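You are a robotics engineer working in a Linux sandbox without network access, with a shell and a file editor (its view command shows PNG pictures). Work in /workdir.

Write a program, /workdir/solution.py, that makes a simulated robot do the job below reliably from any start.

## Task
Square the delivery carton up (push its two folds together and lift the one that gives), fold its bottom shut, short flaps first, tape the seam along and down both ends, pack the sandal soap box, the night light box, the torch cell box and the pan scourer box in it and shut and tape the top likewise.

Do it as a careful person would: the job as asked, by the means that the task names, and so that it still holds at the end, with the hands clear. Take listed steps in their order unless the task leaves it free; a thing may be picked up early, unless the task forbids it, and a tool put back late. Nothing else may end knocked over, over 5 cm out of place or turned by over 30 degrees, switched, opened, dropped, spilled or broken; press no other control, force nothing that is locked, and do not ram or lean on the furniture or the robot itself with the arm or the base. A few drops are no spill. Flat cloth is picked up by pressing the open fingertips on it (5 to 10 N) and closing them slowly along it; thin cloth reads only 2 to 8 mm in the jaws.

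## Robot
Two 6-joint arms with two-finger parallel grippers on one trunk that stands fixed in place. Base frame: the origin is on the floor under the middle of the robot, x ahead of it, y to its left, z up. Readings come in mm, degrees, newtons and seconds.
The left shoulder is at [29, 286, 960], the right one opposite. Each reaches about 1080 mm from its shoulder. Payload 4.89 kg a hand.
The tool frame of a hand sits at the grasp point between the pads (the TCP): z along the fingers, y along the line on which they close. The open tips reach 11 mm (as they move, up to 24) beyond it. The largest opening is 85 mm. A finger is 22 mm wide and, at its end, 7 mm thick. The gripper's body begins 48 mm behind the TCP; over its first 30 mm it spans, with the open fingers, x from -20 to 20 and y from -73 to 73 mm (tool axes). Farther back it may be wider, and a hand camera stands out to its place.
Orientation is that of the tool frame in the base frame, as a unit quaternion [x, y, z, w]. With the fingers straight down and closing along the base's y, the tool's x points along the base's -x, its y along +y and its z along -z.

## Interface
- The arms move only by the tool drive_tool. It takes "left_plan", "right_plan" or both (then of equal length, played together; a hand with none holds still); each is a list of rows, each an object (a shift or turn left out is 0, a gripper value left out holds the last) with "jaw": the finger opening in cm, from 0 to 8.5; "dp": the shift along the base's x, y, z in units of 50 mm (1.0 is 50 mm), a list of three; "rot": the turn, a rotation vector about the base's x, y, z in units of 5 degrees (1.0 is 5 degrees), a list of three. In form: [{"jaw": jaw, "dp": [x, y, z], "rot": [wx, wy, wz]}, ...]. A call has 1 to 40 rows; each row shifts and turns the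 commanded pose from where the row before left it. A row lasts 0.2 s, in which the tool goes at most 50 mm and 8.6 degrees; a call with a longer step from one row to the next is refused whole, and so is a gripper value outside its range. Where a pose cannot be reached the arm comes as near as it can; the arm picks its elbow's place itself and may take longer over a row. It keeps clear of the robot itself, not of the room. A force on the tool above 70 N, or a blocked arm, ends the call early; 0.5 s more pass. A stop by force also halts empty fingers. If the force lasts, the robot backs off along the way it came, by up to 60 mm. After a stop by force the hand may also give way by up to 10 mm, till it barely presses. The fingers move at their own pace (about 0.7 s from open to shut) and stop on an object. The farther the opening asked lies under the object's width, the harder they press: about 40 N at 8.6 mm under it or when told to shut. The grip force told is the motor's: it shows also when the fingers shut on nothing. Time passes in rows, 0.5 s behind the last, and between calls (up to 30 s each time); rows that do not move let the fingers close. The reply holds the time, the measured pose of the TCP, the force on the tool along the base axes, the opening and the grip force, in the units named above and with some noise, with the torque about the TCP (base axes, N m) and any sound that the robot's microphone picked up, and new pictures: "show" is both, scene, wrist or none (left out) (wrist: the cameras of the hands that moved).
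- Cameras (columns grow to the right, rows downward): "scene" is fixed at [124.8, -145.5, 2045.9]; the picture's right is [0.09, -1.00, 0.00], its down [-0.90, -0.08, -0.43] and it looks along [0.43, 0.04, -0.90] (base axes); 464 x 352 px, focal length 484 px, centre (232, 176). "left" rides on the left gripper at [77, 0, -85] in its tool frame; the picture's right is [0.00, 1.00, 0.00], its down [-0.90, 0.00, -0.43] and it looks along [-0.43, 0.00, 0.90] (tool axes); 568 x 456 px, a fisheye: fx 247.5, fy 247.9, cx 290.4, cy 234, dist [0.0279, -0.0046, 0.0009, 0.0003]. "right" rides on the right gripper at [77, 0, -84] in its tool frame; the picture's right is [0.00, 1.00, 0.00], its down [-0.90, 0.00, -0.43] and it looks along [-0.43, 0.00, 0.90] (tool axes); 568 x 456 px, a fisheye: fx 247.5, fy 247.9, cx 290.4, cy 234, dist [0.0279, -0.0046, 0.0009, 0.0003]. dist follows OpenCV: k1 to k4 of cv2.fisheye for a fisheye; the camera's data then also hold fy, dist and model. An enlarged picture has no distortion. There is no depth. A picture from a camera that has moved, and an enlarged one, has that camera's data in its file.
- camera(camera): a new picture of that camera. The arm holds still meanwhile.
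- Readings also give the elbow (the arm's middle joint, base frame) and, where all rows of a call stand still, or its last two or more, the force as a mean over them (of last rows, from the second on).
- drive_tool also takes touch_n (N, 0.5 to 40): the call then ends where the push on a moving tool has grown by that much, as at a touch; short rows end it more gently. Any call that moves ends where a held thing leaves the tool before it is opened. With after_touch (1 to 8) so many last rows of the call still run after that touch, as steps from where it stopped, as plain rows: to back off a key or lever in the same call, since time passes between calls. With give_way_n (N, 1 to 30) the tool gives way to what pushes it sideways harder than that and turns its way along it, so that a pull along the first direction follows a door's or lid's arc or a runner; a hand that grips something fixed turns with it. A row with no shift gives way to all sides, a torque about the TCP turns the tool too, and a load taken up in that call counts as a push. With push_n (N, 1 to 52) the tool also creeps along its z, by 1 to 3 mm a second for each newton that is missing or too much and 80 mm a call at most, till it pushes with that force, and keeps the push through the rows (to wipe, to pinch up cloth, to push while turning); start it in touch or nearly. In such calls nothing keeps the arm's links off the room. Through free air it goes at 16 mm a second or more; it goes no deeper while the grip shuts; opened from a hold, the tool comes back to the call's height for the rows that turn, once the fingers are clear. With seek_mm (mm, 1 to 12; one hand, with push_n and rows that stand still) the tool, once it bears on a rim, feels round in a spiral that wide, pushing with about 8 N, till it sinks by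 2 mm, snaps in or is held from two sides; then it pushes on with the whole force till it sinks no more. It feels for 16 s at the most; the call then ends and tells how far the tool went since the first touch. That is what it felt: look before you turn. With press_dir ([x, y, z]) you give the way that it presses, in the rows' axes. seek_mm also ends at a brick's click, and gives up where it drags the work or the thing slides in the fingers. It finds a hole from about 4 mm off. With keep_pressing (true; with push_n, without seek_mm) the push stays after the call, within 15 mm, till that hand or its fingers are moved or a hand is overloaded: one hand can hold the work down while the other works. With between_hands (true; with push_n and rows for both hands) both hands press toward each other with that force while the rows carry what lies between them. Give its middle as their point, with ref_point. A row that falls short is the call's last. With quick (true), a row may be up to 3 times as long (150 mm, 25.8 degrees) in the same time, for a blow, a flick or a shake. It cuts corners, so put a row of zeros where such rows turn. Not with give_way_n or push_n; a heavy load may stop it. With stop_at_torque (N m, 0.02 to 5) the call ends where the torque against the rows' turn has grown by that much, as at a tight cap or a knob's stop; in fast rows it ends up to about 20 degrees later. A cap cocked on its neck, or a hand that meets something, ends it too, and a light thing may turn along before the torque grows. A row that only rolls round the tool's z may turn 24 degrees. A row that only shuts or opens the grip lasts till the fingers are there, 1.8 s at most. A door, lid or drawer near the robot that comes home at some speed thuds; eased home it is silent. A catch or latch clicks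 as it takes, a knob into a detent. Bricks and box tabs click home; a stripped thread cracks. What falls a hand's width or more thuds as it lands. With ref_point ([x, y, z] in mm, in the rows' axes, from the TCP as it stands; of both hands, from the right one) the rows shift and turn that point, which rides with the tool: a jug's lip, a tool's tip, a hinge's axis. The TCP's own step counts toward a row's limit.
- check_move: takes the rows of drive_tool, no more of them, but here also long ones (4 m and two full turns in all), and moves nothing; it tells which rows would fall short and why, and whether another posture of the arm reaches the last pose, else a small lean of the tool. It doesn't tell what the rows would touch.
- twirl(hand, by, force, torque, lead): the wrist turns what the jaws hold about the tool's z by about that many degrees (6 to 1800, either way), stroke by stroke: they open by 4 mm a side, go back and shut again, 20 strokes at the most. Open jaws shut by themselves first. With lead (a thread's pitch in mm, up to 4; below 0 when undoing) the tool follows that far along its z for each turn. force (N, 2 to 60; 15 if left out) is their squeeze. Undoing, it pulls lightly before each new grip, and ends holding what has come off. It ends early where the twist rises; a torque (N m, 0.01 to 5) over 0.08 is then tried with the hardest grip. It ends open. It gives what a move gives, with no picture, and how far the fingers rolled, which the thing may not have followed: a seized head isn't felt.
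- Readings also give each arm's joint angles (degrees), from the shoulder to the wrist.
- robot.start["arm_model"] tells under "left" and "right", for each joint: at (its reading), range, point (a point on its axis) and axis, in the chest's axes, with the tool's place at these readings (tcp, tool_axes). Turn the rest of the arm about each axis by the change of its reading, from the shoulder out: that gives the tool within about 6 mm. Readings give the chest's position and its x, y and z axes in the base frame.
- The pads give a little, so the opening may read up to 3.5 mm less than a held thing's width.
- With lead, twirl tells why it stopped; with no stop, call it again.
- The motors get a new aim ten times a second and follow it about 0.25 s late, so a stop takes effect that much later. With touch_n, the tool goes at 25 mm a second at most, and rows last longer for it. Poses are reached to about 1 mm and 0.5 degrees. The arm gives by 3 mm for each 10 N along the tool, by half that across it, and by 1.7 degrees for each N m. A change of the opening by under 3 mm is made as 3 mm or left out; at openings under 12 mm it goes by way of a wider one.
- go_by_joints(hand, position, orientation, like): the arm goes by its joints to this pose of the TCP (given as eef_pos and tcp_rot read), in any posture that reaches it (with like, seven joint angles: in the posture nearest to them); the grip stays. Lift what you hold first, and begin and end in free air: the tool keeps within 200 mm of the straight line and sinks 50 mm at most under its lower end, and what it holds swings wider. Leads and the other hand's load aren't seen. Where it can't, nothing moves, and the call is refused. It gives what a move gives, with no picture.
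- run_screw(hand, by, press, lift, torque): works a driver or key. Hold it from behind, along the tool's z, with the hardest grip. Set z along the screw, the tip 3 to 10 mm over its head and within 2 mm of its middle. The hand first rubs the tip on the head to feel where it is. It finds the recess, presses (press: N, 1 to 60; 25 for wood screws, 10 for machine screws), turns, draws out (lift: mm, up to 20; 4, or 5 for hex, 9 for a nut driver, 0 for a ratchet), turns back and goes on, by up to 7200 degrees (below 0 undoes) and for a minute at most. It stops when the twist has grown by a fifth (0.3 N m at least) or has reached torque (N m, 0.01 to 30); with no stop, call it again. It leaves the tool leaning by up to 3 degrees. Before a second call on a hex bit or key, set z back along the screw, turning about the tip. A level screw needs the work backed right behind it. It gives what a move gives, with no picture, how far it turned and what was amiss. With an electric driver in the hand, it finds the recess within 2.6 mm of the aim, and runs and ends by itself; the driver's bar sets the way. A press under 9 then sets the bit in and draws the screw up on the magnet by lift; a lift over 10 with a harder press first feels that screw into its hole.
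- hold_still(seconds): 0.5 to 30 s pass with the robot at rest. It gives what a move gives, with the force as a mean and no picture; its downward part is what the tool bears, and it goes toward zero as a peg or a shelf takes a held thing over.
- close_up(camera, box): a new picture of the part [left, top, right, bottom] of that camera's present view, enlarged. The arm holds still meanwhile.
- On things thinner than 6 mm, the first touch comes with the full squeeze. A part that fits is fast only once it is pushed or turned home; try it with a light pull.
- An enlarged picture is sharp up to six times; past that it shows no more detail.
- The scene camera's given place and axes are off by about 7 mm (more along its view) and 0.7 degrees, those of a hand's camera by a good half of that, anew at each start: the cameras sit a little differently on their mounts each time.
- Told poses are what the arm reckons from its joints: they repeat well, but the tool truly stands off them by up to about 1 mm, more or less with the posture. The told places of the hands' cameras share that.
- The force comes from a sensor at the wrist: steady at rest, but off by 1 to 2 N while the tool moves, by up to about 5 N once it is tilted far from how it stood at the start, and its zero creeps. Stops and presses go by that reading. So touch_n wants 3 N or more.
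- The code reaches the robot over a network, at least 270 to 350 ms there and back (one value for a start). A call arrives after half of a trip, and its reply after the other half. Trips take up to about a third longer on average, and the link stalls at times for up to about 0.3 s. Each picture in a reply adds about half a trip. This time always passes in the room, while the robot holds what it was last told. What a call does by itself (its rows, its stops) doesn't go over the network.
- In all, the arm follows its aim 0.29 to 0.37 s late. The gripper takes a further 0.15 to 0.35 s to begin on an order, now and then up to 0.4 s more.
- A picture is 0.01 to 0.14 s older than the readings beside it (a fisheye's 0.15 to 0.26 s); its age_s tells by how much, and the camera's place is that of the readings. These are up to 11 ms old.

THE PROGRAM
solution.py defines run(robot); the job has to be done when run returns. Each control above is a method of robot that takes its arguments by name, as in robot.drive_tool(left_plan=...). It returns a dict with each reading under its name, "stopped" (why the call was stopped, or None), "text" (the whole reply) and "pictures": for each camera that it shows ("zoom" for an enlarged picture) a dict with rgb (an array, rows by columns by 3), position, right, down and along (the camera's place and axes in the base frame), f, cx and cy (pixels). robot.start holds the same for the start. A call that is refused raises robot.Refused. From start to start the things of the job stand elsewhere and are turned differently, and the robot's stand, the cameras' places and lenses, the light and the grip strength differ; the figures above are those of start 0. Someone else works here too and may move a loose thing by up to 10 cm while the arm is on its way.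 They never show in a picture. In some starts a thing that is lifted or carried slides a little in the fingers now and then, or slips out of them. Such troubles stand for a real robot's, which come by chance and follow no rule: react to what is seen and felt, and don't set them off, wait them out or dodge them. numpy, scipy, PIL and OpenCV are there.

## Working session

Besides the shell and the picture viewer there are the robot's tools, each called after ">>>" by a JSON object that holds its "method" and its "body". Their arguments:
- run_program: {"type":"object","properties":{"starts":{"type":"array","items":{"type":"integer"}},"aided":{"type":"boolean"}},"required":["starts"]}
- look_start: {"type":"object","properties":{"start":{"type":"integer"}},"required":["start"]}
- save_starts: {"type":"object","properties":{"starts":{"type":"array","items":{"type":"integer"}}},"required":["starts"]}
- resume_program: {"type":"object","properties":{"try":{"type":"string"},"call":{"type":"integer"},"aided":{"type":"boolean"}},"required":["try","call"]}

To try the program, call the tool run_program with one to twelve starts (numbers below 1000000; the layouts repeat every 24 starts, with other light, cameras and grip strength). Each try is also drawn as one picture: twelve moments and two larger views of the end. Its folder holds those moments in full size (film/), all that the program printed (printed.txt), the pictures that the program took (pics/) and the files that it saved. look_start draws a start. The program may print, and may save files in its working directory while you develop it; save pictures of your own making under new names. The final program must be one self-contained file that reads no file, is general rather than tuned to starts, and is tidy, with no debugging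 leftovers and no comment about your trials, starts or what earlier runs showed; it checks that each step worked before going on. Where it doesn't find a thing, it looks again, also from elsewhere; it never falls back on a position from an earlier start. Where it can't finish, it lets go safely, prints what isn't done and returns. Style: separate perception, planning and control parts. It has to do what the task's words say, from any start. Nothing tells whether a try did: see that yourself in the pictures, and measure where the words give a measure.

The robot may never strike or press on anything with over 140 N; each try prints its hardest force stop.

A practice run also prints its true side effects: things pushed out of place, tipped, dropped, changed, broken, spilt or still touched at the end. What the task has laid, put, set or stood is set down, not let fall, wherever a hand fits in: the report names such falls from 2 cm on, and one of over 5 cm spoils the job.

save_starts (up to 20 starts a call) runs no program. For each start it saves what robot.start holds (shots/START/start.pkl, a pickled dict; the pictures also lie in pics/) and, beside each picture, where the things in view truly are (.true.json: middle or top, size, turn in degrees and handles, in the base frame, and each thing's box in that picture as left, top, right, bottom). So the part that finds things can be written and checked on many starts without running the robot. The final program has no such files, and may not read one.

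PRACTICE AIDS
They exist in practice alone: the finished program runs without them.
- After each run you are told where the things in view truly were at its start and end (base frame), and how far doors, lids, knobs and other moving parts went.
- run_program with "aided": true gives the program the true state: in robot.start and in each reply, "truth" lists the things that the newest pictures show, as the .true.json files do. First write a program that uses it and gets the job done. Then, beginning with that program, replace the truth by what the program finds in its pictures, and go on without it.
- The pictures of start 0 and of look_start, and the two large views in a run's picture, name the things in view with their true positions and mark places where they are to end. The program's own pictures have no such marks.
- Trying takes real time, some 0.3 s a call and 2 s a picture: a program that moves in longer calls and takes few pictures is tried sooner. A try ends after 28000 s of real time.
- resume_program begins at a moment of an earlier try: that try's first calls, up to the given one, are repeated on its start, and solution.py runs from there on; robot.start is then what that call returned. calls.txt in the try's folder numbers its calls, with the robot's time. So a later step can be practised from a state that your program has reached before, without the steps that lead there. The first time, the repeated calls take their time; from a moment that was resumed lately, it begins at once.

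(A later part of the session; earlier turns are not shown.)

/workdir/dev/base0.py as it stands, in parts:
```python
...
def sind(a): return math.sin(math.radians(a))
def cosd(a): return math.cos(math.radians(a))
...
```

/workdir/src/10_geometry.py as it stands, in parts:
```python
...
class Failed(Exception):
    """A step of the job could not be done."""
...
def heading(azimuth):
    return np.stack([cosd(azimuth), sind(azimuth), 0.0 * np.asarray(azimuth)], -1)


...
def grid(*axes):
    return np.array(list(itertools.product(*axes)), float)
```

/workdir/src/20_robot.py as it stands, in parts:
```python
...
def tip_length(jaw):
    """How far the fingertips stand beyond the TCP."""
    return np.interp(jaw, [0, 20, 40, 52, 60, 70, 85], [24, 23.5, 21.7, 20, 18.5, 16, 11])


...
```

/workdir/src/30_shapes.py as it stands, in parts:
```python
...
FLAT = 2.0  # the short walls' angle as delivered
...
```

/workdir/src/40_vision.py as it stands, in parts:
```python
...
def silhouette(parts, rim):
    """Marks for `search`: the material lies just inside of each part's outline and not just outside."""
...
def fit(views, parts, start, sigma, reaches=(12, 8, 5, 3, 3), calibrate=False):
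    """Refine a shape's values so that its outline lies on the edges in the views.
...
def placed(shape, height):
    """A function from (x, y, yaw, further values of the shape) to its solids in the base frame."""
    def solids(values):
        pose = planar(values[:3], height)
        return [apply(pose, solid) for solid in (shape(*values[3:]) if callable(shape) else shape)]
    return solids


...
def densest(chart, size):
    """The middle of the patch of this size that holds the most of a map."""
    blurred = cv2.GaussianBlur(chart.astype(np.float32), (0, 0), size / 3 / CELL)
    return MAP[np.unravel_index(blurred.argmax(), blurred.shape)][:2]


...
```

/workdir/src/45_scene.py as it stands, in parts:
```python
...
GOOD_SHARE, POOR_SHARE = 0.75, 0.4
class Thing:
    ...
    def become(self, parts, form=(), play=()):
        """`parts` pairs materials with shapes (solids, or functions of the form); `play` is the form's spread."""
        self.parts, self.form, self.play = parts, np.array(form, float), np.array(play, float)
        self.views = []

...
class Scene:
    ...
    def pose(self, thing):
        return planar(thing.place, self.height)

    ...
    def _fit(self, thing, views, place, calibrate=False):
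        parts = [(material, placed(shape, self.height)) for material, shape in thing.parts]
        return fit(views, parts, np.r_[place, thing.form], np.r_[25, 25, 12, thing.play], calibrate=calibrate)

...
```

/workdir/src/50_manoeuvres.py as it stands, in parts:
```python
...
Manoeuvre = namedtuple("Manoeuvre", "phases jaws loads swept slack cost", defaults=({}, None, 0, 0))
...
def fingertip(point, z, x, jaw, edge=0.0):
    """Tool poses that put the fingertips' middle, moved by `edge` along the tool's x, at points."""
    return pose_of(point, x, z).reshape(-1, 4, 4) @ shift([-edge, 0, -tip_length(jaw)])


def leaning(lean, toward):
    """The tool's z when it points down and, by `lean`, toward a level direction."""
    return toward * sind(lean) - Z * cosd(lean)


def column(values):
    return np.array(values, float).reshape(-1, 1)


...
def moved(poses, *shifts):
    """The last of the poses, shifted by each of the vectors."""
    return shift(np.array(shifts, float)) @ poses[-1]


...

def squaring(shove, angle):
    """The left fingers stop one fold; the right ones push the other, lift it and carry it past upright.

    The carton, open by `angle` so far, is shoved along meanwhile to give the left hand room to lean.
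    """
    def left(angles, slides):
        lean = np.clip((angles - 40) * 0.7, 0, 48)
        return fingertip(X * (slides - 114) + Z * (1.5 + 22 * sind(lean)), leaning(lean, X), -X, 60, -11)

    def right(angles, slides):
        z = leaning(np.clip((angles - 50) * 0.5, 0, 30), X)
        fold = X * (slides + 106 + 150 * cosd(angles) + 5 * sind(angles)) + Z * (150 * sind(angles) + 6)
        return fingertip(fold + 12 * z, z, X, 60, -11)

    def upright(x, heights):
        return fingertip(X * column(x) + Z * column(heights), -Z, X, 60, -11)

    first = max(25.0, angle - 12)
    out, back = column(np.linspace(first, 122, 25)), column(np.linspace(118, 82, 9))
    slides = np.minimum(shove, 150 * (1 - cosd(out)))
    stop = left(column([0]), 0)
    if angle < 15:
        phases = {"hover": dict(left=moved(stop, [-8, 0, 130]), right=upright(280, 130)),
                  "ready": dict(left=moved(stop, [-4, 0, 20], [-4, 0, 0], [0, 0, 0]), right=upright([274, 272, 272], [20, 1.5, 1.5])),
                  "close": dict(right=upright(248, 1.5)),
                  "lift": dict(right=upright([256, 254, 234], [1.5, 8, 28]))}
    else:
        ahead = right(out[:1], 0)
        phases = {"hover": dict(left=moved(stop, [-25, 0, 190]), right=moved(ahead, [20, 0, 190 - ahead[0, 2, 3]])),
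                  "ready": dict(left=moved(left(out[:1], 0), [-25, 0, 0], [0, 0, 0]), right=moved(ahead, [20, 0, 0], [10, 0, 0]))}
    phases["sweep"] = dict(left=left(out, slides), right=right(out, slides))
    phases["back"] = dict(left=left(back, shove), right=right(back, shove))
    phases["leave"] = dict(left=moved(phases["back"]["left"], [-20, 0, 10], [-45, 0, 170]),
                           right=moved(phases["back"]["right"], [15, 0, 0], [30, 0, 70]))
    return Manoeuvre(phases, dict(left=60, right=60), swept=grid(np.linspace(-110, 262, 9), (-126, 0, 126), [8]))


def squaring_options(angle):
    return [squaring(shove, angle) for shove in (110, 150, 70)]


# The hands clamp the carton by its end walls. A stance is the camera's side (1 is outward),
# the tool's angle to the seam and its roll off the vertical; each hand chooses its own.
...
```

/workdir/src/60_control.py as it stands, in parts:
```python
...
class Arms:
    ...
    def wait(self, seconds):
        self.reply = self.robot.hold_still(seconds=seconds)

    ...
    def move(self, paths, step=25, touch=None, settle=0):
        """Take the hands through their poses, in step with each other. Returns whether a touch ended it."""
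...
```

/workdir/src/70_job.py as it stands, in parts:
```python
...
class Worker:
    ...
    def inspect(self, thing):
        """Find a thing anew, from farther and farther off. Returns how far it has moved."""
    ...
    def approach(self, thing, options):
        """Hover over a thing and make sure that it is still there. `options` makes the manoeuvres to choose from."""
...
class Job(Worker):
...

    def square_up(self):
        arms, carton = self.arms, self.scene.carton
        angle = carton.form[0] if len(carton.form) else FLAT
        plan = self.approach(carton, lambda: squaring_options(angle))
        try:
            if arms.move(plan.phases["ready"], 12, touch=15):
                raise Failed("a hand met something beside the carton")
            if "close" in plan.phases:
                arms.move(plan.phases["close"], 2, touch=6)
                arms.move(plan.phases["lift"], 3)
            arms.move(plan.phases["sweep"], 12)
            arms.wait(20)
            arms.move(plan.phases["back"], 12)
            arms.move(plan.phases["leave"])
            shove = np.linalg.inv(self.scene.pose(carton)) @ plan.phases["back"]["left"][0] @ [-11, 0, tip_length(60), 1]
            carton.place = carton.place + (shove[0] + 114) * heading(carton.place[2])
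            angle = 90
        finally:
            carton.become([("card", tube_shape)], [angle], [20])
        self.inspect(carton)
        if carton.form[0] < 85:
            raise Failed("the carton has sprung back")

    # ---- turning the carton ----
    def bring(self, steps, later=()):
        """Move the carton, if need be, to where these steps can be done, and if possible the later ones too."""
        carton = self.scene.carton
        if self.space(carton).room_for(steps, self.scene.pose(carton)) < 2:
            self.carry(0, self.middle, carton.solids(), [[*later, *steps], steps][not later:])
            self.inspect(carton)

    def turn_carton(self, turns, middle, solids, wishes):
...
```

```bash
cd /workdir && cat src/45_scene.py; cat dev/probe_sq.py; cat dev/mk.sh dev/build.sh dev/tail.py
```

```text
# ======================================================================================
# Perception: the things on the table
# ======================================================================================
GOOD_SHARE, POOR_SHARE = 0.75, 0.4


class Thing:
    """What is believed of a thing: its place, its form (such as flap angles) and its looks."""

    def __init__(self, name, parts=(), size=50, bulk=None, period=180):
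        self.name, self.size, self.bulk, self.period = name, size, bulk, period
        self.place, self.views = None, []
        self.become(parts)

    def become(self, parts, form=(), play=()):
        """`parts` pairs materials with shapes (solids, or functions of the form); `play` is the form's spread."""
        self.parts, self.form, self.play = parts, np.array(form, float), np.array(play, float)
        self.views = []

    def looks(self):
        return [(material, shape(*self.form) if callable(shape) else shape) for material, shape in self.parts]

    def solids(self):
        return self.bulk or self.looks()[0][1]


class Scene:
    """The table and the things on it."""

    def __init__(self):
        self.height, self.table = None, None
        self.carton = Thing("carton", [("card", tube_shape(FLAT))], 200)
        self.gun = Thing("tape gun", [("red", GUN_RED), ("roll", GUN_ROLL + GUN_RED)], 200, GUN_BULK, 360)
        self.tray = Thing("tray", [("tray", TRAY)], 200)
        self.leaflet = Thing("leaflet", bulk=LEAFLET)
        self.boxes = [Thing(goods.name, [(goods, goods_shape(goods, TRAY_FLOOR))]) for goods in GOODS]

    def things(self):
        return [thing for thing in (self.carton, self.gun, self.tray, self.leaflet, *self.boxes) if thing.place is not None]

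    def pose(self, thing):
        return planar(thing.place, self.height)

    def room_on_table(self, points):
        pose, half = self.table
        return (half - abs((points - pose[:3, 3]) @ pose[:3, :2])).min(-1)

    def _fit(self, thing, views, place, calibrate=False):
        parts = [(material, placed(shape, self.height)) for material, shape in thing.parts]
        return fit(views, parts, np.r_[place, thing.form], np.r_[25, 25, 12, thing.play], calibrate=calibrate)

    def _search(self, thing, views, centre, reach, yaws, calibrate=False):
        """The best fit that begins from a search; each quarter of the yaws gets its own."""
        step = 12 if thing.parts[0][0] in ("card", "tray") else 8
        marks, results = silhouette(thing.looks(), step), []
        for sector in np.array_split(yaws, max(1, len(yaws) // 7)):
            place, score = search(views, marks, self.height, centre, reach, sector, step)
            results.append((score, search(views, marks, self.height, place[:2], step, place[2] + np.arange(-9, 10, 3), step / 3)))
        results.sort(key=lambda entry: -entry[1][1])
        fits = [self._fit(thing, views, place, calibrate) for _, (place, _) in results[:1 if calibrate else 3]]
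        return max(fits, key=lambda result: result.share)

    def _locate(self, thing, views):
        """The best fit near where a thing was, and how far its rim would have moved."""
        result = self._fit(thing, views, thing.place)
        if result.share < GOOD_SHARE:
            elsewhere = self._search(thing, views, thing.place[:2], 132, thing.place[2] + np.arange(-48, 49, 12))
            result = elsewhere if elsewhere.share > result.share + 0.08 else result
        change = result.values[:3] - thing.place
        return result, np.linalg.norm(change[:2]) + thing.size / 130 * abs(change[2])

    def _adopt(self, thing, result, views):
        if result.share >= POOR_SHARE:
            thing.place, thing.form, thing.views = result.values[:3], result.values[3:], views
        return result.share >= POOR_SHARE

    def discover(self, thing, views, calibrate=False):
        """Look for a thing anywhere on the table, or a box anywhere about the tray."""
        chart = plan_view(views, thing.parts[0][0], self.height + 15) * (self.room_on_table(MAP) > -20)
        if thing in self.boxes and self.tray.place is not None:
            chart *= np.linalg.norm(MAP[..., :2] - self.tray.place[:2], axis=-1) < 300
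        yaws = np.arange(0, thing.period, 12) + (0 if thing.place is None else thing.place[2] - thing.period / 2)
        return self._adopt(thing, self._search(thing, views, densest(chart, thing.size), 40 + thing.size / 2, yaws, calibrate), [])

    def follow(self, thing, views):
        """Find a thing near where it was. Returns how far it has moved, or None if it is not seen."""
        result, shifted = self._locate(thing, views)
        return shifted if self._adopt(thing, result, views) else None

    def confirm(self, thing, views):
        """Whether close views show a thing where it was seen last. If so, they refine its place."""
        result, shifted = self._locate(thing, views)
        if result.share < POOR_SHARE or shifted > 8:
            return False
        views = thing.views[:4] + views
        return self._adopt(thing, self._fit(thing, views, thing.place), views)

    def survey(self, views):
        """Find the table and all things, and learn the cameras' errors from the flat carton. Returns what is missing."""
        learn_table_hue(views)
        self.height = table_height_by_sight(views)
        self.table = table_outline(views, self.height)
        if not self.discover(self.carton, views, calibrate=True):
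            return [self.carton]
        self._find_slots(views)
        result = fit(views, [("card", lambda values: placed(tube_shape(FLAT), values[3])(values[:3]))],
                     np.r_[self.carton.place, self.height], [25, 25, 12, 15], calibrate=True)
        self.carton.place, self.height = result.values[:3], result.values[3]
        missing = [thing for thing in (self.tray, self.gun, *self.boxes) if not self.discover(thing, views)]
        place, score = search(views, leaflet_marks, self.height, self.table[0][:2, 3], 400, np.arange(-170, -9, 10), 16)
        if score < 0.4:
            return missing + [self.leaflet]
        self.leaflet.place, _ = search(views, leaflet_marks, self.height, place[:2], 20, place[2] + np.arange(-8, 9, 2), 4)
        return missing

    def correct_height(self, height, views):
        """Fit the survey anew to the table's height as it was felt."""
        self.height = height
        for thing in (self.carton, self.tray, self.gun, *self.boxes):
            self._adopt(thing, self._fit(thing, views, thing.place, calibrate=thing is self.carton), [])

    def _find_slots(self, views):
        """The flat carton's outline is the same when turned round; the slots between its upper flaps are not."""
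        def darkness(place):
            slot, beside = (apply(planar(place, self.height), grid(xs, (-105, -90, -75, 75, 90, 105), [10]))
                            for xs in ((37, 40, 43), (26, 54)))
            return sum(lookup(view.light, view.project(beside)).mean() - lookup(view.light, view.project(slot)).mean()
                       for view in views)

        place = self.carton.place
        best = max((place, place + 180 * Z + 2 * FLAT_MIDDLE * heading(place[2])), key=darkness)
        self.carton.place = np.array([*best[:2], wrap(best[2])])


def gun_in_hand(views, tool, grip):
    """The tool's pose in the gun's frame as the views show it, or None. `grip` is how it was seen last."""
    def regrip(values):
        return grip @ shift(values[:3]) @ turn(values[3:])

    def part(solids):
        return lambda values: [apply(tool @ np.linalg.inv(regrip(values)), solid) for solid in solids]

    result = fit(views, [("red", part(GUN_RED))], np.zeros(6), [6, 1, 6, 0.7, 4, 0.7], reaches=(14, 12, 8, 5, 3, 3))
    return regrip(result.values) if result.share > POOR_SHARE else None


def untaped(views, frame, rim):
    """The stretches of the seam and the end walls on which no view shows a band unlike the card beside it."""
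    end, top = HALF_LENGTH + CARD / 2, rim + CARD / 2
    stretches = {"the seam": (grid(np.arange(-100, 101, 20), [0], [top]), Z),
                 "the left end": (grid([-end], [0], top - np.array([10, 22, 34])), -X),
                 "the right end": (grid([end], [0], top - np.array([10, 22, 34])), X)}
    bare = []
    for name, (points, normal) in stretches.items():
        contrasts = []
        for view in views:
            if unit(view.pose()[:3, 3] - apply(frame, points).mean(0)) @ frame[:3, :3] @ normal > 0.1:
                pixels = view.project(apply(frame, points[:, None] + Y * column([-10, 10, -42, 42])))
                colours = np.stack([lookup(np.ascontiguousarray(layer), pixels)
                                    for layer in (*np.moveaxis(view.hue, -1, 0), 0.3 * np.log(view.light + 0.02))], -1)
                contrasts.append(np.linalg.norm(colours[:, :2] - colours[:, 2:], axis=-1))
        if contrasts and (np.max(contrasts, axis=0).min(-1) < 0.06).mean() > 0.15:
            bare.append(name)
    return bare


def _run(robot):
    arms=Arms(robot); arms.jaw.update(left=60,right=60); F=planar([514,-161,-90],740); shove=0; Fi=np.linalg.inv(F)
    def left(angles):
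        lean = np.interp(angles,[10,40,70,95],[9,16,16,28])
        return F@fingertip(X * (-110-3.6*sind(angles)) + Z * (0.3 + 22 * sind(lean)), leaning(lean, X), -X, 60, -11)
    def right(angles,pre):
        z = leaning(np.clip((angles - 90) * 0.5, 0, 30), X)
        return F@fingertip(110*X+4*Z+(150-pre)*(X*cosd(angles)+Z*sind(angles)), z, X, 60, -11)
    def rep(a):
        arms.picture('scene'); T=ROBOT.truth
        def loc(p): return (Fi@[*p,1])[[0,2]]
        def g(n,k):
            t=T.get(('delivery carton '+n).strip()); return None if t is None else loc(t[k]) if k in('pivot','centre') else t[k]
        log('A',a,'wall',g('left wall','now'),'tilt',g('','tilt'),'centre',g('','centre'),'fold',g('back wall','pivot'),'tipR',loc((arms.measured('right')@[-11,0,18.5,1])[:3]),'tipL',loc((arms.measured('left')@[-11,0,18.5,1])[:3]),'FL',arms.force('left')[1:],'FR',arms.force('right')[1:],arms.width('right')); T.clear()
    def go(a,pre,l=True,**k):
        a=column(a); r=arms.move(dict(right=right(a,pre),**(dict(left=left(a)) if l else {})),5,settle=2,**k); rep((a[-1,0],pre)); return r
    a=column([2])
    arms.move(dict(left=moved(left(a),[0,5,25],[0,5,0]),right=moved(right(a,0),[0,-8,25],[0,-8,0])),15,settle=2)
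    go([2],0); go([2],4); go([7],5); go([10],8); go([10],11); go([10],15); go([10],19)
    for a,p in ((20,10),(30,8),(45,6),(60,5),(75,5),(85,5),(95,5)):
        if go([a-5,a],p,touch=35): return
    arms.move(dict(left=moved(arms.aim['left'][None],[0,15,10],[0,60,170])),15); rep('left away')
    for a in (105,115,125,132,137): go([a-4,a],4,False)
    arms.wait(20)
    for a,p in ((120,2),(105,1),(95,1),(85,0)): go([a+5,a],p,False)
    arms.nudge(10,right=-15*Y+30*Z); rep('free')
#!/bin/bash
# mk.sh [-r TRY STEP] [-s STOP_AFTER] [extra tails]
cd /workdir; : > tmp/cfg.py
while [ $# -gt 0 ]; do case $1 in
 -r) python3 - "$2" "$3" >> tmp/cfg.py <<'PY'
import json,sys
S=json.load(open(f'/workdir/runs/{sys.argv[1]}/state.json'))[sys.argv[2]]; S['step']=int(sys.argv[2]); print('RESUME =',repr(S)); sys.stderr.write(f"resume call {S['call']}\n")
PY
 shift 3;;
 -s) echo "STOP_AFTER = $2" >> tmp/cfg.py; shift 2;;
 *) cat $1 >> tmp/cfg.py; shift;;
esac; done
dev/build.sh dev/tail.py tmp/cfg.py
#!/bin/bash
# build.sh [tail files...]  -> solution.py
cd /workdir; cat src/[0-9]*.py "$@" > solution.py; python3 -m py_compile solution.py && wc -l solution.py


# ---------------- DEV TAIL ----------------
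import json, time, traceback, pickle
np.set_printoptions(precision=1, suppress=True, linewidth=220)
RESUME = None
STOP_AFTER = None
_print = print
_log = None
def log(*a):
    global _log
    if _log is None: _log = open('log.txt', 'w')
    _log.write(' '.join(str(x) for x in a) + '\n'); _log.flush()
def print(*a):
    log('PRINT', *a); _print(*[str(x)[:160] for x in a])
class Proxy:
    def __init__(s, r):
        s.r, s.start, s.Refused, s.n, s.t, s.truth = r, r.start, r.Refused, (RESUME or {}).get('call', 0), 0, {}
    def __getattr__(s, name):
        def call(**kw):
            st = [f.name for f in traceback.extract_stack()[:-1]]
            where = [f for f in traceback.extract_stack()[:-1] if f.name not in ('move', '_drive', 'nudge', 'glide', 'picture', 'look', '<listcomp>', 'set_jaws', 'wait', 'roll', 'press_down')][-1]
            try: rep = getattr(s.r, name)(**kw)
            except s.Refused as e:
                log('  REFUSED', name, e); raise
            s.n += 1
            for t in rep.get('truth') or []: s.truth[t['name']] = t
            if name == 'camera':
                log(f'  {s.n} cam {kw["camera"]}'); return rep
            s.t = rep['time_s']
            hands = [h for h in HANDS if f'{h}_plan' in kw] or HANDS
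            n = len(kw.get('left_plan') or kw.get('right_plan') or [])
            heard = re.findall(r'heard:.*', rep['text'])
            log(f'  {s.n} t{s.t:.0f} {where.name}:{where.lineno} r{n}', *[f"{h[0].upper()}{np.array(rep[h + '_eef_pos'])} F{np.array(rep[h + '_ft_force'])} w{rep[h + '_width']:.0f}/{rep[h + '_finger_force']:.0f}" for h in hands], *heard, (rep['stopped'] or '')[:90])
            if heard or rep['stopped']: open('texts.txt', 'a').write(f'--- {s.n} {[k for k in rep if not k.startswith(HANDS)]}\n{rep["text"]}\n')
            return rep
        return call
TN = {'carton': 'delivery carton', 'tape gun': 'red tape gun', 'tray': 'picking tray', 'leaflet': 'carton leaflet'}
def _truth(name):
    t = ROBOT.truth.get(TN.get(name, name))
    if t is None: return ''
    return 'TRUE %s' % np.array([*(t['handles'][0] if name == 'tape gun' else t.get('centre', t.get('top'))), t['yaw']])
def _wrap(cls, name, after):
    old = getattr(cls, name)
    def new(self, *a, **k):
        r = old(self, *a, **k); after(self, r, *a); return r
    setattr(cls, name, new)
_wrap(Scene, '_locate', lambda s, r, th, v: log(f'    locate {th.name} {r[0].values} share {r[0].share:.2f} moved {r[1]:.1f} spread {r[0].spread}', _truth(th.name)))
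_wrap(Scene, 'confirm', lambda s, r, th, v: log(f'    confirm {r} {th.place} {th.form}'))
_wrap(Scene, 'discover', lambda s, r, th, *a: log(f'    discover {th.name} {r} {th.place}', _truth(th.name)))
_wrap(Scene, 'correct_height', lambda s, r, *a: log(f'    height {s.height:.1f}', *[f'\n      {t.name} {t.place} {_truth(t.name)}' for t in s.things()]))
_wrap(Worker, 'find_place', lambda s, r, th, *a: log(f'    place for {th.name} {r}'))
_wrap(Roller, '_drive', lambda s, r, leg, f, *a: log(f'      roller at {leg[0][-1]} lean {leg[2][-1, 0]:.0f} want {f} felt {r[0]:.1f} offset {s.offset}'))
_gih = gun_in_hand
def gun_in_hand(views, tool, grip, *a):
    g = _gih(views, tool, grip, *a)
    log('    gun in hand', None if g is None else difference(grip, g))
    t = ROBOT.truth.get('red tape gun')
    if t and g is not None: log('      handle seen', (tool @ np.linalg.inv(g) @ [0, 0, GUN_HEIGHT, 1])[:3], 'true', t['handles'][0])
    return g
def _kind(c):
    sh = c.parts[0][1]
    return 'tube' if sh is tube_shape else 'standing' if callable(sh) else 'flat' if len(sh) == 8 else 'lying'
def _state(job):
    sc = job.scene; L = lambda v: None if v is None else np.asarray(v).tolist()
    return dict(call=ROBOT.n, height=sc.height, table=None if sc.table is None else [L(x) for x in sc.table], kind=_kind(sc.carton),
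                things=[[L(t.place), L(t.form), L(t.play)] for t in (sc.carton, sc.gun, sc.tray, sc.leaflet, *sc.boxes)],
                cams={k: [L(c.mount), L(c.table_hue)] for k, c in job.cameras.items()}, jaw=job.arms.jaw,
                reserved={k: L(v) for k, v in job.reserved.items()},
                attrs={k: v for k, v in vars(job).items() if isinstance(v, (int, float, str, bool))})
def _restore(job, S):
    sc = job.scene; sc.height = S['height']; sc.table = tuple(np.array(x) for x in S['table']); vars(job).update(S['attrs'])
    sc.carton.parts = [('card', {'tube': tube_shape, 'standing': functools.partial(standing_shape, job.rim), 'flat': tube_shape(FLAT), 'lying': lying_shape(1)}[S['kind']])]
    for t, (p, f, pl) in zip((sc.carton, sc.gun, sc.tray, sc.leaflet, *sc.boxes), S['things']):
        t.place, t.form, t.play = None if p is None else np.array(p), np.array(f), np.array(pl)
    for k, (m, h) in S['cams'].items(): job.cameras[k].mount, job.cameras[k].table_hue = np.array(m), np.array(h)
    job.arms.jaw.update(S['jaw']); job.reserved = {k: np.array(v) for k, v in S['reserved'].items()}
class Done(Exception): pass
_steps = Job.steps
def _dev_steps(job):
    states, out = {}, []
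    if RESUME: _restore(job, RESUME)
    def wrapped(k, name, step):
        def go():
            if STOP_AFTER is not None and k > STOP_AFTER: raise Done
            log(f'== {k} {name} (call {ROBOT.n}, t {ROBOT.t:.0f})')
            states.setdefault(k, _state(job)); json.dump(states, open('state.json', 'w'))
            step()
        return go
    return [(n, wrapped(k, n, s)) for k, (n, s) in enumerate(_steps(job))][RESUME['step'] if RESUME else 0:]
Job.steps = _dev_steps
_run = run
def run(robot):
    global ROBOT
    ROBOT = Proxy(robot)
    try: _run(ROBOT)
    except Done: log('STOPPED')
    except Exception: log(traceback.format_exc()); _print('CRASH', traceback.format_exc()[-300:])
```

```bash
cd /workdir && grep '^A' runs/029_start1/log.txt; cat dev/dry.py; cat dev/dryall.sh
```

```text
A (np.float64(2.0), 0) wall 2.0 tilt 0 centre [0. 2.] fold [260.   9.] tipR [260.3   9.4] tipL [-110.     4.3] FL [ 0.7 -0.3] FR [-0.2  0.7] 60.5
A (np.float64(2.0), 4) wall 2.0 tilt 0 centre [-2.  2.] fold [258.   9.] tipR [257.5   9.5] tipL [-111.7    4. ] FL [5.9 0.1] FR [-5.6 -0.5] 60.5
A (np.float64(7.0), 5) wall 2.0 tilt 2 centre [-3.  5.] fold [257.  21.] tipR [256.4  21.8] tipL [-112.5    4. ] FL [8.5 0.3] FR [-8.7  0. ] 60.5
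A (np.float64(10.0), 8) wall 2.1 tilt 3 centre [-5.  7.] fold [255.  28.] tipR [254.   28.7] tipL [-114.4    4.1] FL [13.8  1.2] FR [-14.2   1. ] 60.5
A (np.float64(10.0), 11) wall 9.4 tilt 0 centre [-5.  2.] fold [253.  28.] tipR [252.2  28.2] tipL [-115.2    4. ] FL [16.8  1.4] FR [-17.    1.3] 60.5
A (np.float64(10.0), 15) wall 9.5 tilt 0 centre [-7.  2.] fold [251.  29.] tipR [250.8  29. ] tipL [-116.7    4. ] FL [21.5  1.3] FR [-24.1   2.7] 60.5
A (np.float64(10.0), 19) wall 9.5 tilt 0 centre [-9.  2.] fold [249.  28.] tipR [248.7  28.7] tipL [-118.7    4.1] FL [27.6  2.5] FR [-31.    4.3] 60.5
A (np.float64(20.0), 10) wall 19.4 tilt 0 centre [-5.  2.] fold [247.  53.] tipR [246.3  53.8] tipL [-115.     4.3] FL [14.   0.8] FR [-13.8   3. ] 60.5
A (np.float64(30.0), 8) wall 29.3 tilt 0 centre [-4.  2.] fold [237.  76.] tipR [236.5  76.6] tipL [-114.8    5.2] FL [13.3  0.9] FR [-11.5   4.6] 60.5
A (np.float64(45.0), 6) wall 44.5 tilt 1 centre [-4.  3.] fold [214. 108.] tipR [214.  107.8] tipL [-114.7    6.1] FL [9.3 0.7] FR [-7.9  5.1] 60.5
A (np.float64(60.0), 5) wall 59.6 tilt 1 centre [-3.  3.] fold [185. 132.] tipR [184.3 131.7] tipL [-114.7    6.2] FL [7.4 0. ] FR [-6.3  6.2] 60.9
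A (np.float64(75.0), 5) wall 75.1 tilt 1 centre [-2.  4.] fold [149. 148.] tipR [149.  147.5] tipL [-114.4    7.1] FL [ 6.8 -0.5] FR [-4.2  7.7] 60.9
A (np.float64(85.0), 5) wall 85.8 tilt 2 centre [-2.  5.] fold [123. 153.] tipR [123.3 152.3] tipL [-114.1    8.8] FL [ 3.6 -0.9] FR [-2.6  9.1] 61.1
A (np.float64(95.0), 5) wall 96.3 tilt 2 centre [-2.  6.] fold [ 97. 153.] tipR [ 97.4 152.8] tipL [-114.2   10.3] FL [ 3.5 -0.1] FR [-0.9  9.8] 61.1
A left away wall 94.0 tilt 0 centre [-2.  2.] fold [ 97. 153.] tipR [ 97.3 152.8] tipL [-174.2  179.6] FL [ 0.6 -0.8] FR [-0.8  9.9] 61.1
A (np.float64(105.0), 4) wall 103.9 tilt 0 centre [-2.  2.] fold [ 72. 149.] tipR [ 71.7 149.2] tipL [-174.1  179.5] FL [ 0.6 -0.8] FR [0.5 9. ] 60.9
A (np.float64(115.0), 4) wall 114.1 tilt 0 centre [-2.  2.] fold [ 47. 140.] tipR [ 46.8 140.8] tipL [-174.2  179.5] FL [ 0.7 -1. ] FR [2.1 9.3] 61.1
A (np.float64(125.0), 4) wall 126.9 tilt 0 centre [5. 2.] fold [ 25. 123.] tipR [ 25.5 124.6] tipL [-174.2  179.4] FL [ 0.5 -1. ] FR [1.5 2.6] 60.5
A (np.float64(132.0), 4) wall 133.7 tilt 0 centre [6. 2.] fold [ 12. 112.] tipR [ 12.6 113.6] tipL [-174.2  179.4] FL [ 0.5 -0.7] FR [0.8 2.2] 60.5
A (np.float64(137.0), 4) wall 135.0 tilt 0 centre [1. 2.] fold [  5. 109.] tipR [  5.3 110.6] tipL [-174.1  179.6] FL [ 0.5 -0.8] FR [-6.3 19. ] 61.5
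A (np.float64(120.0), 2) wall 121.9 tilt 0 centre [4. 2.] fold [ 35. 131.] tipR [ 34.9 132. ] tipL [-174.1  179.4] FL [ 0.6 -1. ] FR [0.5 0.9] 60.5
A (np.float64(105.0), 1) wall 106.8 tilt 0 centre [4. 2.] fold [ 71. 147.] tipR [ 71. 148.] tipL [-174.   179.4] FL [ 0.8 -0.7] FR [-0.2  1.1] 60.1
A (np.float64(95.0), 1) wall 96.9 tilt 0 centre [4. 2.] fold [ 96. 152.] tipR [ 96.1 152.8] tipL [-174.1  179.4] FL [ 0.7 -0.6] FR [0.  2.1] 60.5
A (np.float64(85.0), 0) wall 91.5 tilt 0 centre [5. 2.] fold [111. 153.] tipR [122.9 153.8] tipL [-174.   179.4] FL [ 0.6 -1.1] FR [0.4 0.4] 60.5
A free wall 91.5 tilt 0 centre [5. 2.] fold [111. 153.] tipR [137.7 183.4] tipL [-174.   179.4] FL [ 0.6 -0.5] FR [ 0.6 -0.3] 60.5
exec(open('/workdir/dev/lib.py').read())
class Mock:
    class Refused(Exception): pass
    def __init__(s,st):
        s.start=st; s.t=0; s.n=0; s.w={h:85. for h in HANDS}; s.job=None; s.worst={}
        s.c={h:Arms(s).measured(h) for h in HANDS}
    def reply(s,stop=None):
        d={'stopped':stop,'text':'','time_s':s.t,'pictures':{}}
        for h in HANDS:
            d[h+'_eef_pos']=s.c[h][:3,3]; d[h+'_tcp_rot']=Rotation.from_matrix(s.c[h][:3,:3]).as_quat(); d[h+'_ft_force']=[0,0,0]; d[h+'_width']=max(s.w[h],22 if h=='right' and s.w[h]==0 else 0); d[h+'_finger_force']=20
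        # clamp force
        gap=np.linalg.norm(s.c['left'][:3,3]-s.c['right'][:3,3])
        if s.w['left']==70 and gap<260: u=unit(s.c['right'][:3,3]-s.c['left'][:3,3]); d['right_ft_force']=17*u; d['left_ft_force']=-17*u
        return d
    def note(s,k,v):
        if v<s.worst.get(k,(1e9,))[0]: s.worst[k]=(round(float(v)),s.step)
    def drive_tool(s,left_plan=None,right_plan=None,touch_n=None,**kw):
        pl={h:v for h,v in(('left',left_plan),('right',right_plan)) if v}; s.n+=1; P={h:[] for h in HANDS}; stop=None
        assert len(set(map(len,pl.values())))==1 and max(map(len,pl.values()))<=40
        for i in range(len(next(iter(pl.values())))):
            for h,v in pl.items():
                r=v[i]; assert np.linalg.norm(r['dp'])<=1.001 and np.linalg.norm(r['rot'])<=1.72,r
                p=s.c[h][:3,3]+np.array(r['dp'])*50; s.c[h]=turn(np.array(r['rot'])*5)@s.c[h]; s.c[h][:3,3]=p; s.w[h]=r['jaw']*10
            for h in HANDS: P[h].append(s.c[h])
            s.t+=.2
            if touch_n and s.step.startswith('find') and min(s.c[h][2,3] for h in HANDS)<758.5: stop='changed by'; break
        s.t+=.9
        B={h:arm_body(h,np.array(P[h]),s.w[h]) for h in HANDS}
        s.note('room',min(b.room.min() for b in B.values()))
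        s.note('links',min(ball_gap(B['left'],B['right'],ARM).min(),ball_gap(B['right'],B['left'],ARM).min()))
        sc=s.job.scene
        if sc.table is not None:
            for th in (sc.leaflet,sc.tray):
                O=Obstacles([apply(sc.pose(th),x) for x in th.solids()])
                if not s.step.startswith('pack') or th is sc.leaflet: s.note(th.name,min(O.gap(b.centres,b.radii).min() for b in B.values()))
        return s.reply(stop)
    def hold_still(s,seconds): s.t+=seconds; return s.reply()
def dry(i,verbose=False):
    table,places=pickle.load(open(f'/workdir/tmp/layout{i}.pkl','rb'))
    m=Mock(pickle.load(open(f'/workdir/shots/{i}/start.pkl','rb'))); job=m.job=Job(m); sc=job.scene; m.pics=0
    def survey(v):
        sc.height=740; sc.table=table
        for x,p in zip([sc.carton,sc.gun,sc.tray,sc.leaflet]+sc.boxes,places): x.place=np.array(p,float)
        return []
    def look(c): m.pics+=len(c); return list(c)
    sc.survey=survey; sc.correct_height=lambda *a:None; sc.follow=lambda *a:0; sc.confirm=lambda *a:True; job.look=look
    job.arms.press_down=lambda h,f,u: job.arms.nudge(3,**{h:-6*Z})
    log=[]; choose=job.choose
    def ch(thing,options):
        plan,mg=job.space(thing).best(options,sc.pose(thing),job.arms.aim)
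        if mg<5 and f'{m.step[:9]}:{list(plan.phases)[2 if len(plan.phases)>2 else 1]}={mg:.0f}' not in log: log.append(f'{m.step[:9]}:{list(plan.phases)[2 if len(plan.phases)>2 else 1]}={mg:.0f}')
        return choose(thing,options)
    job.choose=ch; t0=time.time(); pl=[]
    carry=job.carry
    def cr(turns,*a):
        carry(turns,*a); pl.append(m.step[:4]+('~' if turns==0 else '')+str(sc.carton.place.round().astype(int).tolist()).replace(' ',''))
    job.carry=cr
    for name,step in job.steps():
        m.step=name; t1=time.time(); before=None if sc.carton.place is None else (sc.carton.place.copy(),sc.gun.place.copy())
        try: step()
        except Failed as e:
            print(i,'FAILED',name,e,pl,log,flush=True)
            if verbose: raise
            return job
        if before and abs(before[0]-sc.carton.place).max()>1 and name.startswith('make'): pl.append(name[:4]+str(sc.carton.place.round().astype(int).tolist()).replace(' ',''))
        if before and abs(before[1]-sc.gun.place).max()>1 and name.startswith('make'): pl.append('GUN'+str((sc.gun.place-before[1]).round().astype(int).tolist()).replace(' ',''))
        if verbose: print(name,'%.0f %.0fs'%(m.t,time.time()-t1),flush=True)
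    print(i,f'ok t{m.t:.0f} calls{m.n} pics{m.pics} cpu{time.time()-t0:.0f}',*pl,{k:(v[0],v[1][:9]) for k,v in m.worst.items() if v[0]<5},*log,flush=True)
    return job
gun_in_hand=lambda v,t,g:g
untaped=lambda *a:[]
_d=Roller._drive
Roller._drive=lambda s,leg,f,step:(f,_d(s,leg,f,step)[1])
if __name__=='__main__':
    dry(int(sys.argv[1]),len(sys.argv)==2)
#!/bin/bash
cd /workdir; export OMP_NUM_THREADS=1
L="${@:-$(seq 0 23)}"; echo $L | tr ' ' '\n' | xargs -P2 -I{} python3 dev/dry.py {} -q 2>&1 | sort -n
```

```bash
cd /workdir && python3 - <<'E'
import re
p='src/50_manoeuvres.py'; s=open(p).read()
a=s.index('def squaring(shove, angle):'); b=s.index('# The hands clamp the carton by its end walls')
new='''def squaring(shove, angle):
    """The left fingers stop one fold; the right ones push the other, lift it and carry it far past upright.

    Only the fingertips' edges touch, at the hinges: pushed on their outer corners, the folds do not give.
    The carton, open by `angle` so far, may be shoved along meanwhile to give the left hand room to lean.
    """
    first = FLAT if angle < 15 else min(angle - 8, 80)

    def slide(angles):
        return np.interp(angles, [max(first, 20), max(first + 15, 60)], [0, shove])

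    def left(angles):
        angles = column(angles)
        lean = np.interp(angles, [10, 40, 70, 95], [9, 16, 16, 28])
        corner = X * (slide(angles) - 110 - 3.6 * sind(angles)) + Z * (0.3 + 22 * sind(lean))
        return fingertip(corner, leaning(lean, X), -X, 60, -11)

    def right(angles, squeeze):
        angles = column(angles)
        fold = X * (slide(angles) + 110) + 4 * Z + (150 - column(squeeze)) * (X * cosd(angles) + Z * sind(angles))
        return fingertip(fold, leaning(np.clip((angles - 90) / 2, 0, 30), X), X, 60, -11)

    stop, push = left(first), right(first, 0)
    apart, above = (6, 130) if first == FLAT else (30, 200)
    phases = {"hover": dict(left=moved(stop, [-apart, 0, above]), right=moved(push, [2 * apart, 0, above - push[0, 2, 3] + 20])),
              "ready": dict(left=moved(stop, [-apart, 0, 25], [-apart, 0, 0]), right=moved(push, [apart + 2, 0, 25], [apart + 2, 0, 0]))}
    if first == FLAT:
        angles = [FLAT, FLAT, 7, 10, 10, 20]
        phases["squeeze"] = dict(left=left(angles), right=right(angles, [0, 4, 5, 8, 19, 10]))
    else:
        phases["squeeze"] = dict(left=stop, right=right(first, 4))
    up = np.linspace(max(first, 20), 95, 16)
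    phases["lift"] = dict(left=left(up), right=right(up, np.interp(up, [20, 30, 45, 60], [10, 8, 6, 5])))
    phases["let go"] = dict(left=moved(left(95), [-15, 0, 10], [-60, 0, 170]))
    phases["bend"] = dict(right=right(np.linspace(99, 135.5, 10), 4))
    phases["leave"] = dict(right=np.vstack([right([128, 120, 112, 104, 95, 85], [3, 2, 1, 1, 1, 0]), moved(right(85, 0), [15, 0, 30], [30, 0, 70])]))
    flat, leant = grid(np.linspace(-110, 262 + shove / 2, 9), (-126, 0, 126), [8]), grid([-1], (-126, 0, 126), [1])
    swept = np.vstack([flat] + [X * (shove - 114) + leant * [t, 1, t] for t in (20, 50, 80, 108)])
    return Manoeuvre(phases, dict(left=60, right=60), swept=swept, cost=shove / 10)


def squaring_options(angle):
    return [squaring(shove, angle) for shove in (0, 40, 80)]


'''
s=s[:a]+new+s[b:]; open(p,'w').write(s)
p='src/70_job.py'; s=open(p).read()
a=s.index('    def square_up(self):'); b=s.index('    # ---- turning the carton ----')
new='''    def square_up(self):
        arms, carton = self.arms, self.scene.carton
        if len(carton.form):
            self.inspect(carton)
        angle = carton.form[0] if len(carton.form) else FLAT
        plan = self.approach(carton, lambda: squaring_options(angle))
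        if arms.move(plan.phases["ready"], 12, touch=15):
            raise Failed("a hand met something beside the carton")
        carton.become([("card", tube_shape)], [90], [20], others=[[FLAT], [30], [60]])
        arms.move(plan.phases["squeeze"], 4)
        if arms.move(plan.phases["lift"], 6, touch=30):
            raise Failed("neither fold gives")
        arms.move(plan.phases["let go"], 15)
        arms.move(plan.phases["bend"], 7)
        arms.wait(20)
        arms.move(plan.phases["leave"], 12)
        corner = np.linalg.inv(self.scene.pose(carton)) @ plan.phases["lift"]["left"][-1] @ [-11, 0, tip_length(60), 1]
        carton.place = carton.place + (corner[0] + 117) * heading(carton.place[2])
        self.inspect(carton)
        if abs(carton.form[0] - 90) > 5:
            raise Failed("the carton does not stay square")

'''
s=s[:a]+new+s[b:]; open(p,'w').write(s)
p='src/45_scene.py'; s=open(p).read()
s=s.replace('''    def become(self, parts, form=(), play=()):
        """`parts` pairs materials with shapes (solids, or functions of the form); `play` is the form's spread."""
        self.parts, self.form, self.play = parts, np.array(form, float), np.array(play, float)
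        self.views = []

    def looks(self):
        return [(material, shape(*self.form) if callable(shape) else shape) for material, shape in self.parts]
''','''    def become(self, parts, form=(), play=(), others=()):
        """`parts` pairs materials with shapes (solids, or functions of the form).

        `play` is the form's spread; `others` are forms that the thing may have taken instead.
        """
        self.parts, self.form, self.play, self.others = parts, np.array(form, float), np.array(play, float), list(others)
        self.views = []

    def looks(self, form=None):
        form = self.form if form is None else form
        return [(material, shape(*form) if callable(shape) else shape) for material, shape in self.parts]
''')
s=s.replace('''    def _fit(self, thing, views, place, calibrate=False):
        parts = [(material, placed(shape, self.height)) for material, shape in thing.parts]
        return fit(views, parts, np.r_[place, thing.form], np.r_[25, 25, 12, thing.play], calibrate=calibrate)

    def _search(self, thing, views, centre, reach, yaws, calibrate=False):''','''    def _fit(self, thing, views, place, form, calibrate=False):
        parts = [(material, placed(shape, self.height)) for material, shape in thing.parts]
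        return fit(views, parts, np.r_[place, form], np.r_[25, 25, 12, thing.play], calibrate=calibrate)

    def _search(self, thing, views, form, centre, reach, yaws, calibrate=False):''')
s=s.replace("silhouette(thing.looks(), step)","silhouette(thing.looks(form), step)")
s=s.replace("fits = [self._fit(thing, views, place, calibrate) for","fits = [self._fit(thing, views, place, form, calibrate) for")
s=s.replace('''        result = self._fit(thing, views, thing.place)
        if result.share < GOOD_SHARE:
            elsewhere = self._search(thing, views, thing.place[:2], 132, thing.place[2] + np.arange(-48, 49, 12))
            result = elsewhere if elsewhere.share > result.share + 0.08 else result
''','''        result = self._fit(thing, views, thing.place, thing.form)
        for form in [thing.form] + thing.others:
            if result.share < GOOD_SHARE:
                elsewhere = self._search(thing, views, form, thing.place[:2], 132, thing.place[2] + np.arange(-48, 49, 12))
                result = elsewhere if elsewhere.share > result.share + 0.08 else result
''')
s=s.replace("self._search(thing, views, densest(chart, thing.size)","self._search(thing, views, thing.form, densest(chart, thing.size)")
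s=s.replace("self._fit(thing, views, thing.place), views)","self._fit(thing, views, thing.place, thing.form), views)")
s=s.replace("self._fit(thing, views, thing.place, calibrate=thing is self.carton)","self._fit(thing, views, thing.place, thing.form, calibrate=thing is self.carton)")
open(p,'w').write(s)
E
cat dev/lib.py; dev/mk.sh -s 5
```

```text
import sys,glob,time,pickle; sys.path.insert(0,'/workdir/dev')
from data import pic,truth
exec(''.join(open(f).read() for f in sorted(glob.glob('/workdir/src/[0-9]*.py'))))
np.set_printoptions(precision=1,suppress=True,linewidth=220)
def draw(view,solids,im=None,col=(0,255,255)):
    if im is None: im=cv2.resize(view.data['rgb'][...,::-1].copy(),None,fx=2,fy=2,interpolation=cv2.INTER_CUBIC)
    w,_,_=outline(view,solids,5)
    for p in view.project(w@np.vstack(solids)): cv2.circle(im,tuple(int(x) for x in np.clip(p*2+.5,-99,9999).round()),1,col,-1)
    return im
def tplace(t): return np.array([*t['centre'][:2],t['yaw']])
def show(ims,cols=3,scale=1):
    while len(ims)%cols: ims.append(np.zeros_like(ims[0]))
    m=np.vstack([np.hstack(ims[i:i+cols]) for i in range(0,len(ims),cols)]); cv2.imwrite('/workdir/tmp/m.png',cv2.resize(m,None,fx=scale,fy=scale,interpolation=cv2.INTER_AREA))
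def survey_views(i,run='023'):
    cams={h:Camera() for h in HANDS}
    V=[View(pic(f'/workdir/runs/{run}_start{i}/pics/00{k}_{h}'),cams[h]) for k in(1,2,3) for h in HANDS]
    learn_table_hue(V); return V,cams
def all_views(i):
    V,cams=survey_views(i); return V+[View(pic(f'/workdir/runs/023_start{i}/pics/001_scene'),Camera())]
TN={'carton':'delivery carton','tape gun':'red tape gun','tray':'picking tray','leaflet':'carton leaflet'}
def true_place(T,thing):
    t=T.get(TN.get(thing.name,thing.name))
    if t is None: return None
    return np.array([*t['handles'][0][:2],t['yaw']]) if thing.name=='tape gun' else tplace(t)
def err(T,thing):
    p=true_place(T,thing)
    if p is None or thing.place is None: return '-' if thing.place is not None else 'MISSING'
    d=thing.place-p; d[2]=wrap(d[2],360 if thing.name=='carton' else thing.period); return '%.0f,%.0f,%.1f'%tuple(d)
2032 solution.py
```

>>> {"method": "run_program", "body": {"starts": [1,7], "aided": true}}

```text
start 1: the program ran to its end; ended at 232 s after 68 calls; force stops 0; side effects: none; picture: runs/030_start1/film.png
truly, at the start (base frame, mm): delivery carton middle [514.0, -161.0, 742.0], turned -90.0 degrees; sandal soap box middle [696.0, 161.0, 760.0], turned 111.0 degrees; delivery carton inside top [469.0, -161.0, 818.0], turned -90.0 degrees; night light box middle [624.0, 129.0, 762.0], turned 106.0 degrees; torch cell box middle [547.0, 112.0, 758.0], turned 110.0 degrees; pan scourer box middle [476.0, 80.0, 763.0], turned 105.0 degrees; picking tray middle [586.0, 121.0, 747.0], turned 108.0 degrees; delivery carton back top flap middle [602.0, -311.0, 751.0], turned to 0.0 degrees (shut 90.0, open 0.0); carton leaflet middle [856.0, -277.0, 873.0], turned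 -94.0 degrees; delivery carton back wall middle [514.0, -311.0, 751.0], turned to 178.0 degrees (shut 90.0, open 0.0); delivery carton front top flap middle [603.0, -161.0, 742.0], turned to 0.0 degrees (shut 90.0, open 0.0); delivery carton left top flap middle [599.0, -126.0, 748.0], turned to 0.0 degrees (shut 90.0, open 0.0); delivery carton back bottom flap middle [425.0, -311.0, 751.0], turned to 0.0 degrees (shut 90.0, open 0.0); delivery carton left wall middle [514.0, -126.0, 748.0], turned to 2.0 degrees (shut 90.0, open 0.0); red tape gun middle [490.0, -603.0, 769.0], turned 25.0 degrees; delivery carton front bottom flap middle [425.0, -161.0, 742.0], turned to 0.0 degrees (shut 90.0, open 0.0)
truly, at the end (base frame, mm): delivery carton middle [522.0, -229.0, 866.0], turned -42.0 degrees; sandal soap box middle [696.0, 161.0, 760.0], turned 111.0 degrees; delivery carton inside top [574.0, -172.0, 911.0], turned -42.0 degrees; night light box middle [624.0, 129.0, 762.0], turned 106.0 degrees; torch cell box middle [547.0, 112.0, 758.0], turned 110.0 degrees; pan scourer box middle [476.0, 80.0, 763.0], turned 105.0 degrees; delivery carton front bottom flap middle [543.0, -206.0, 940.0], turned to 52.9 degrees (shut 90.0, open 0.0); delivery carton back bottom flap middle [600.0, -133.0, 940.0], turned to 52.9 degrees (shut 90.0, open 0.0); delivery carton left bottom flap middle [517.0, -119.0, 907.0], turned to 98.9 degrees (shut 90.0, open 0.0); delivery carton left wall middle [488.0, -95.0, 866.0], turned to 92.4 degrees (shut 90.0, open 0.0); delivery carton right bottom flap middle [625.0, -220.0, 914.0], turned to 88.8 degrees (shut 90.0, open 0.0); delivery carton back wall middle [620.0, -110.0, 866.0], turned to 87.6 degrees (shut 90.0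, open 0.0); delivery carton front top flap middle [522.0, -229.0, 778.0], turned to 0.2 degrees (shut 90.0, open 0.0); delivery carton right wall middle [655.0, -244.0, 866.0], turned to 92.4 degrees (shut 90.0, open 0.0); delivery carton left top flap middle [488.0, -95.0, 782.0], turned to -0.0 degrees (shut 90.0, open 0.0); delivery carton right top flap middle [654.0, -245.0, 782.0], turned to -0.0 degrees (shut 90.0, open 0.0)
truly, parts that move: delivery carton back top flap turns from 90 (shut) to 0 (open) degrees: 0 at the start, 0 to 0.5 on the way, 0.3 at the end; delivery carton back wall turns from 90 (shut) to 0 (open) degrees: 178 at the start, 45 to 178 on the way, 87.6 at the end; delivery carton front top flap turns from 90 (shut) to 0 (open) degrees: 0 at the start, 0 to 0.3 on the way, 0.2 at the end; delivery carton left top flap turns from 90 (shut) to 0 (open) degrees: 0 at the start, 0 to 0 on the way, -0 at the end; delivery carton back bottom flap turns from 90 (shut) to 0 (open) degrees: 0 at the start, 0 to 90.3 on the way, 52.9 at the end; delivery carton left wall turns from 90 (shut) to 0 (open) degrees: 2 at the start, 2 to 135 on the way, 92.4 at the end; delivery carton front bottom flap turns from 90 (shut) to 0 (open) degrees: 0 at the start, 0 to 90.3 on the way, 52.9 at the end; delivery carton left bottom flap turns from 90 (shut) to 0 (open) degrees: 0 at the start, 0 to 162.7 on the way, 98.9 at the end

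start 7: the program ran to its end; ended at 225 s after 68 calls; force stops 0; side effects: none; picture: runs/030_start7/film.png
truly, at the start (base frame, mm): delivery carton middle [471.0, -167.0, 742.0], turned -70.0 degrees; sandal soap box middle [622.0, 108.0, 760.0], turned 77.0 degrees; delivery carton inside top [429.0, -183.0, 818.0], turned -70.0 degrees; night light box middle [545.0, 122.0, 762.0], turned 72.0 degrees; torch cell box middle [472.0, 151.0, 758.0], turned 76.0 degrees; pan scourer box middle [395.0, 165.0, 763.0], turned 71.0 degrees; delivery carton back top flap middle [606.0, -277.0, 751.0], turned to 0.0 degrees (shut 90.0, open 0.0); picking tray middle [509.0, 137.0, 747.0], turned 74.0 degrees; delivery carton back wall middle [523.0, -308.0, 751.0], turned to 178.0 degrees (shut 90.0, open 0.0); carton leaflet middle [824.0, -210.0, 873.0], turned -98.0 degrees; delivery carton back bottom flap middle [440.0, -339.0, 751.0], turned to 0.0 degrees (shut 90.0, open 0.0); red tape gun middle [486.0, -561.0, 769.0], turned 24.0 degrees; delivery carton front top flap middle [554.0, -136.0, 742.0], turned to 0.0 degrees (shut 90.0, open 0.0); delivery carton left top flap middle [538.0, -105.0, 748.0], turned to 0.0 degrees (shut 90.0, open 0.0); delivery carton left wall middle [458.0, -134.0, 748.0], turned to 2.0 degrees (shut 90.0, open 0.0); delivery carton front bottom flap middle [388.0, -198.0, 742.0], turned to 0.0 degrees (shut 90.0, open 0.0)
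truly, at the end (base frame, mm): delivery carton middle [418.0, -222.0, 866.0], turned -46.0 degrees; sandal soap box middle [622.0, 108.0, 760.0], turned 77.0 degrees; delivery carton inside top [473.0, -169.0, 911.0], turned -46.0 degrees; night light box middle [545.0, 122.0, 762.0], turned 72.0 degrees; torch cell box middle [472.0, 151.0, 758.0], turned 76.0 degrees; pan scourer box middle [395.0, 165.0, 763.0], turned 71.0 degrees; delivery carton front bottom flap middle [440.0, -201.0, 940.0], turned to 52.9 degrees (shut 90.0, open 0.0); delivery carton back bottom flap middle [511.0, -142.0, 940.0], turned to 52.9 degrees (shut 90.0, open 0.0); delivery carton left bottom flap middle [424.0, -119.0, 911.0], turned to 92.8 degrees (shut 90.0, open 0.0); delivery carton right bottom flap middle [527.0, -224.0, 912.0], turned to 91.1 degrees (shut 90.0, open 0.0); delivery carton left wall middle [399.0, -91.0, 866.0], turned to 87.4 degrees (shut 90.0, open 0.0); delivery carton right wall middle [553.0, -253.0, 866.0], turned to 87.4 degrees (shut 90.0, open 0.0); delivery carton back wall middle [533.0, -121.0, 866.0], turned to 92.6 degrees (shut 90.0, open 0.0); delivery carton left top flap middle [399.0, -91.0, 782.0], turned to -0.0 degrees (shut 90.0, open 0.0); delivery carton front top flap middle [418.0, -222.0, 778.0], turned to 0.5 degrees (shut 90.0, open 0.0); delivery carton right top flap middle [553.0, -253.0, 782.0], turned to -0.0 degrees (shut 90.0, open 0.0)
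truly, parts that move: delivery carton back top flap turns from 90 (shut) to 0 (open) degrees: 0 at the start, 0 to 0.5 on the way, 0 at the end; delivery carton back wall turns from 90 (shut) to 0 (open) degrees: 178 at the start, 45 to 178 on the way, 92.6 at the end; delivery carton back bottom flap turns from 90 (shut) to 0 (open) degrees: 0 at the start, 0 to 90.3 on the way, 52.9 at the end; delivery carton front top flap turns from 90 (shut) to 0 (open) degrees: 0 at the start, 0 to 0.5 on the way, 0.5 at the end; delivery carton left top flap turns from 90 (shut) to 0 (open) degrees: 0 at the start, 0 to 0 on the way, -0 at the end; delivery carton left wall turns from 90 (shut) to 0 (open) degrees: 2 at the start, 2 to 135 on the way, 87.4 at the end; delivery carton front bottom flap turns from 90 (shut) to 0 (open) degrees: 0 at the start, 0 to 90.4 on the way, 52.9 at the end; delivery carton left bottom flap turns from 90 (shut) to 0 (open) degrees: 0 at the start, 0 to 153.1 on the way, 92.8 at the end
```

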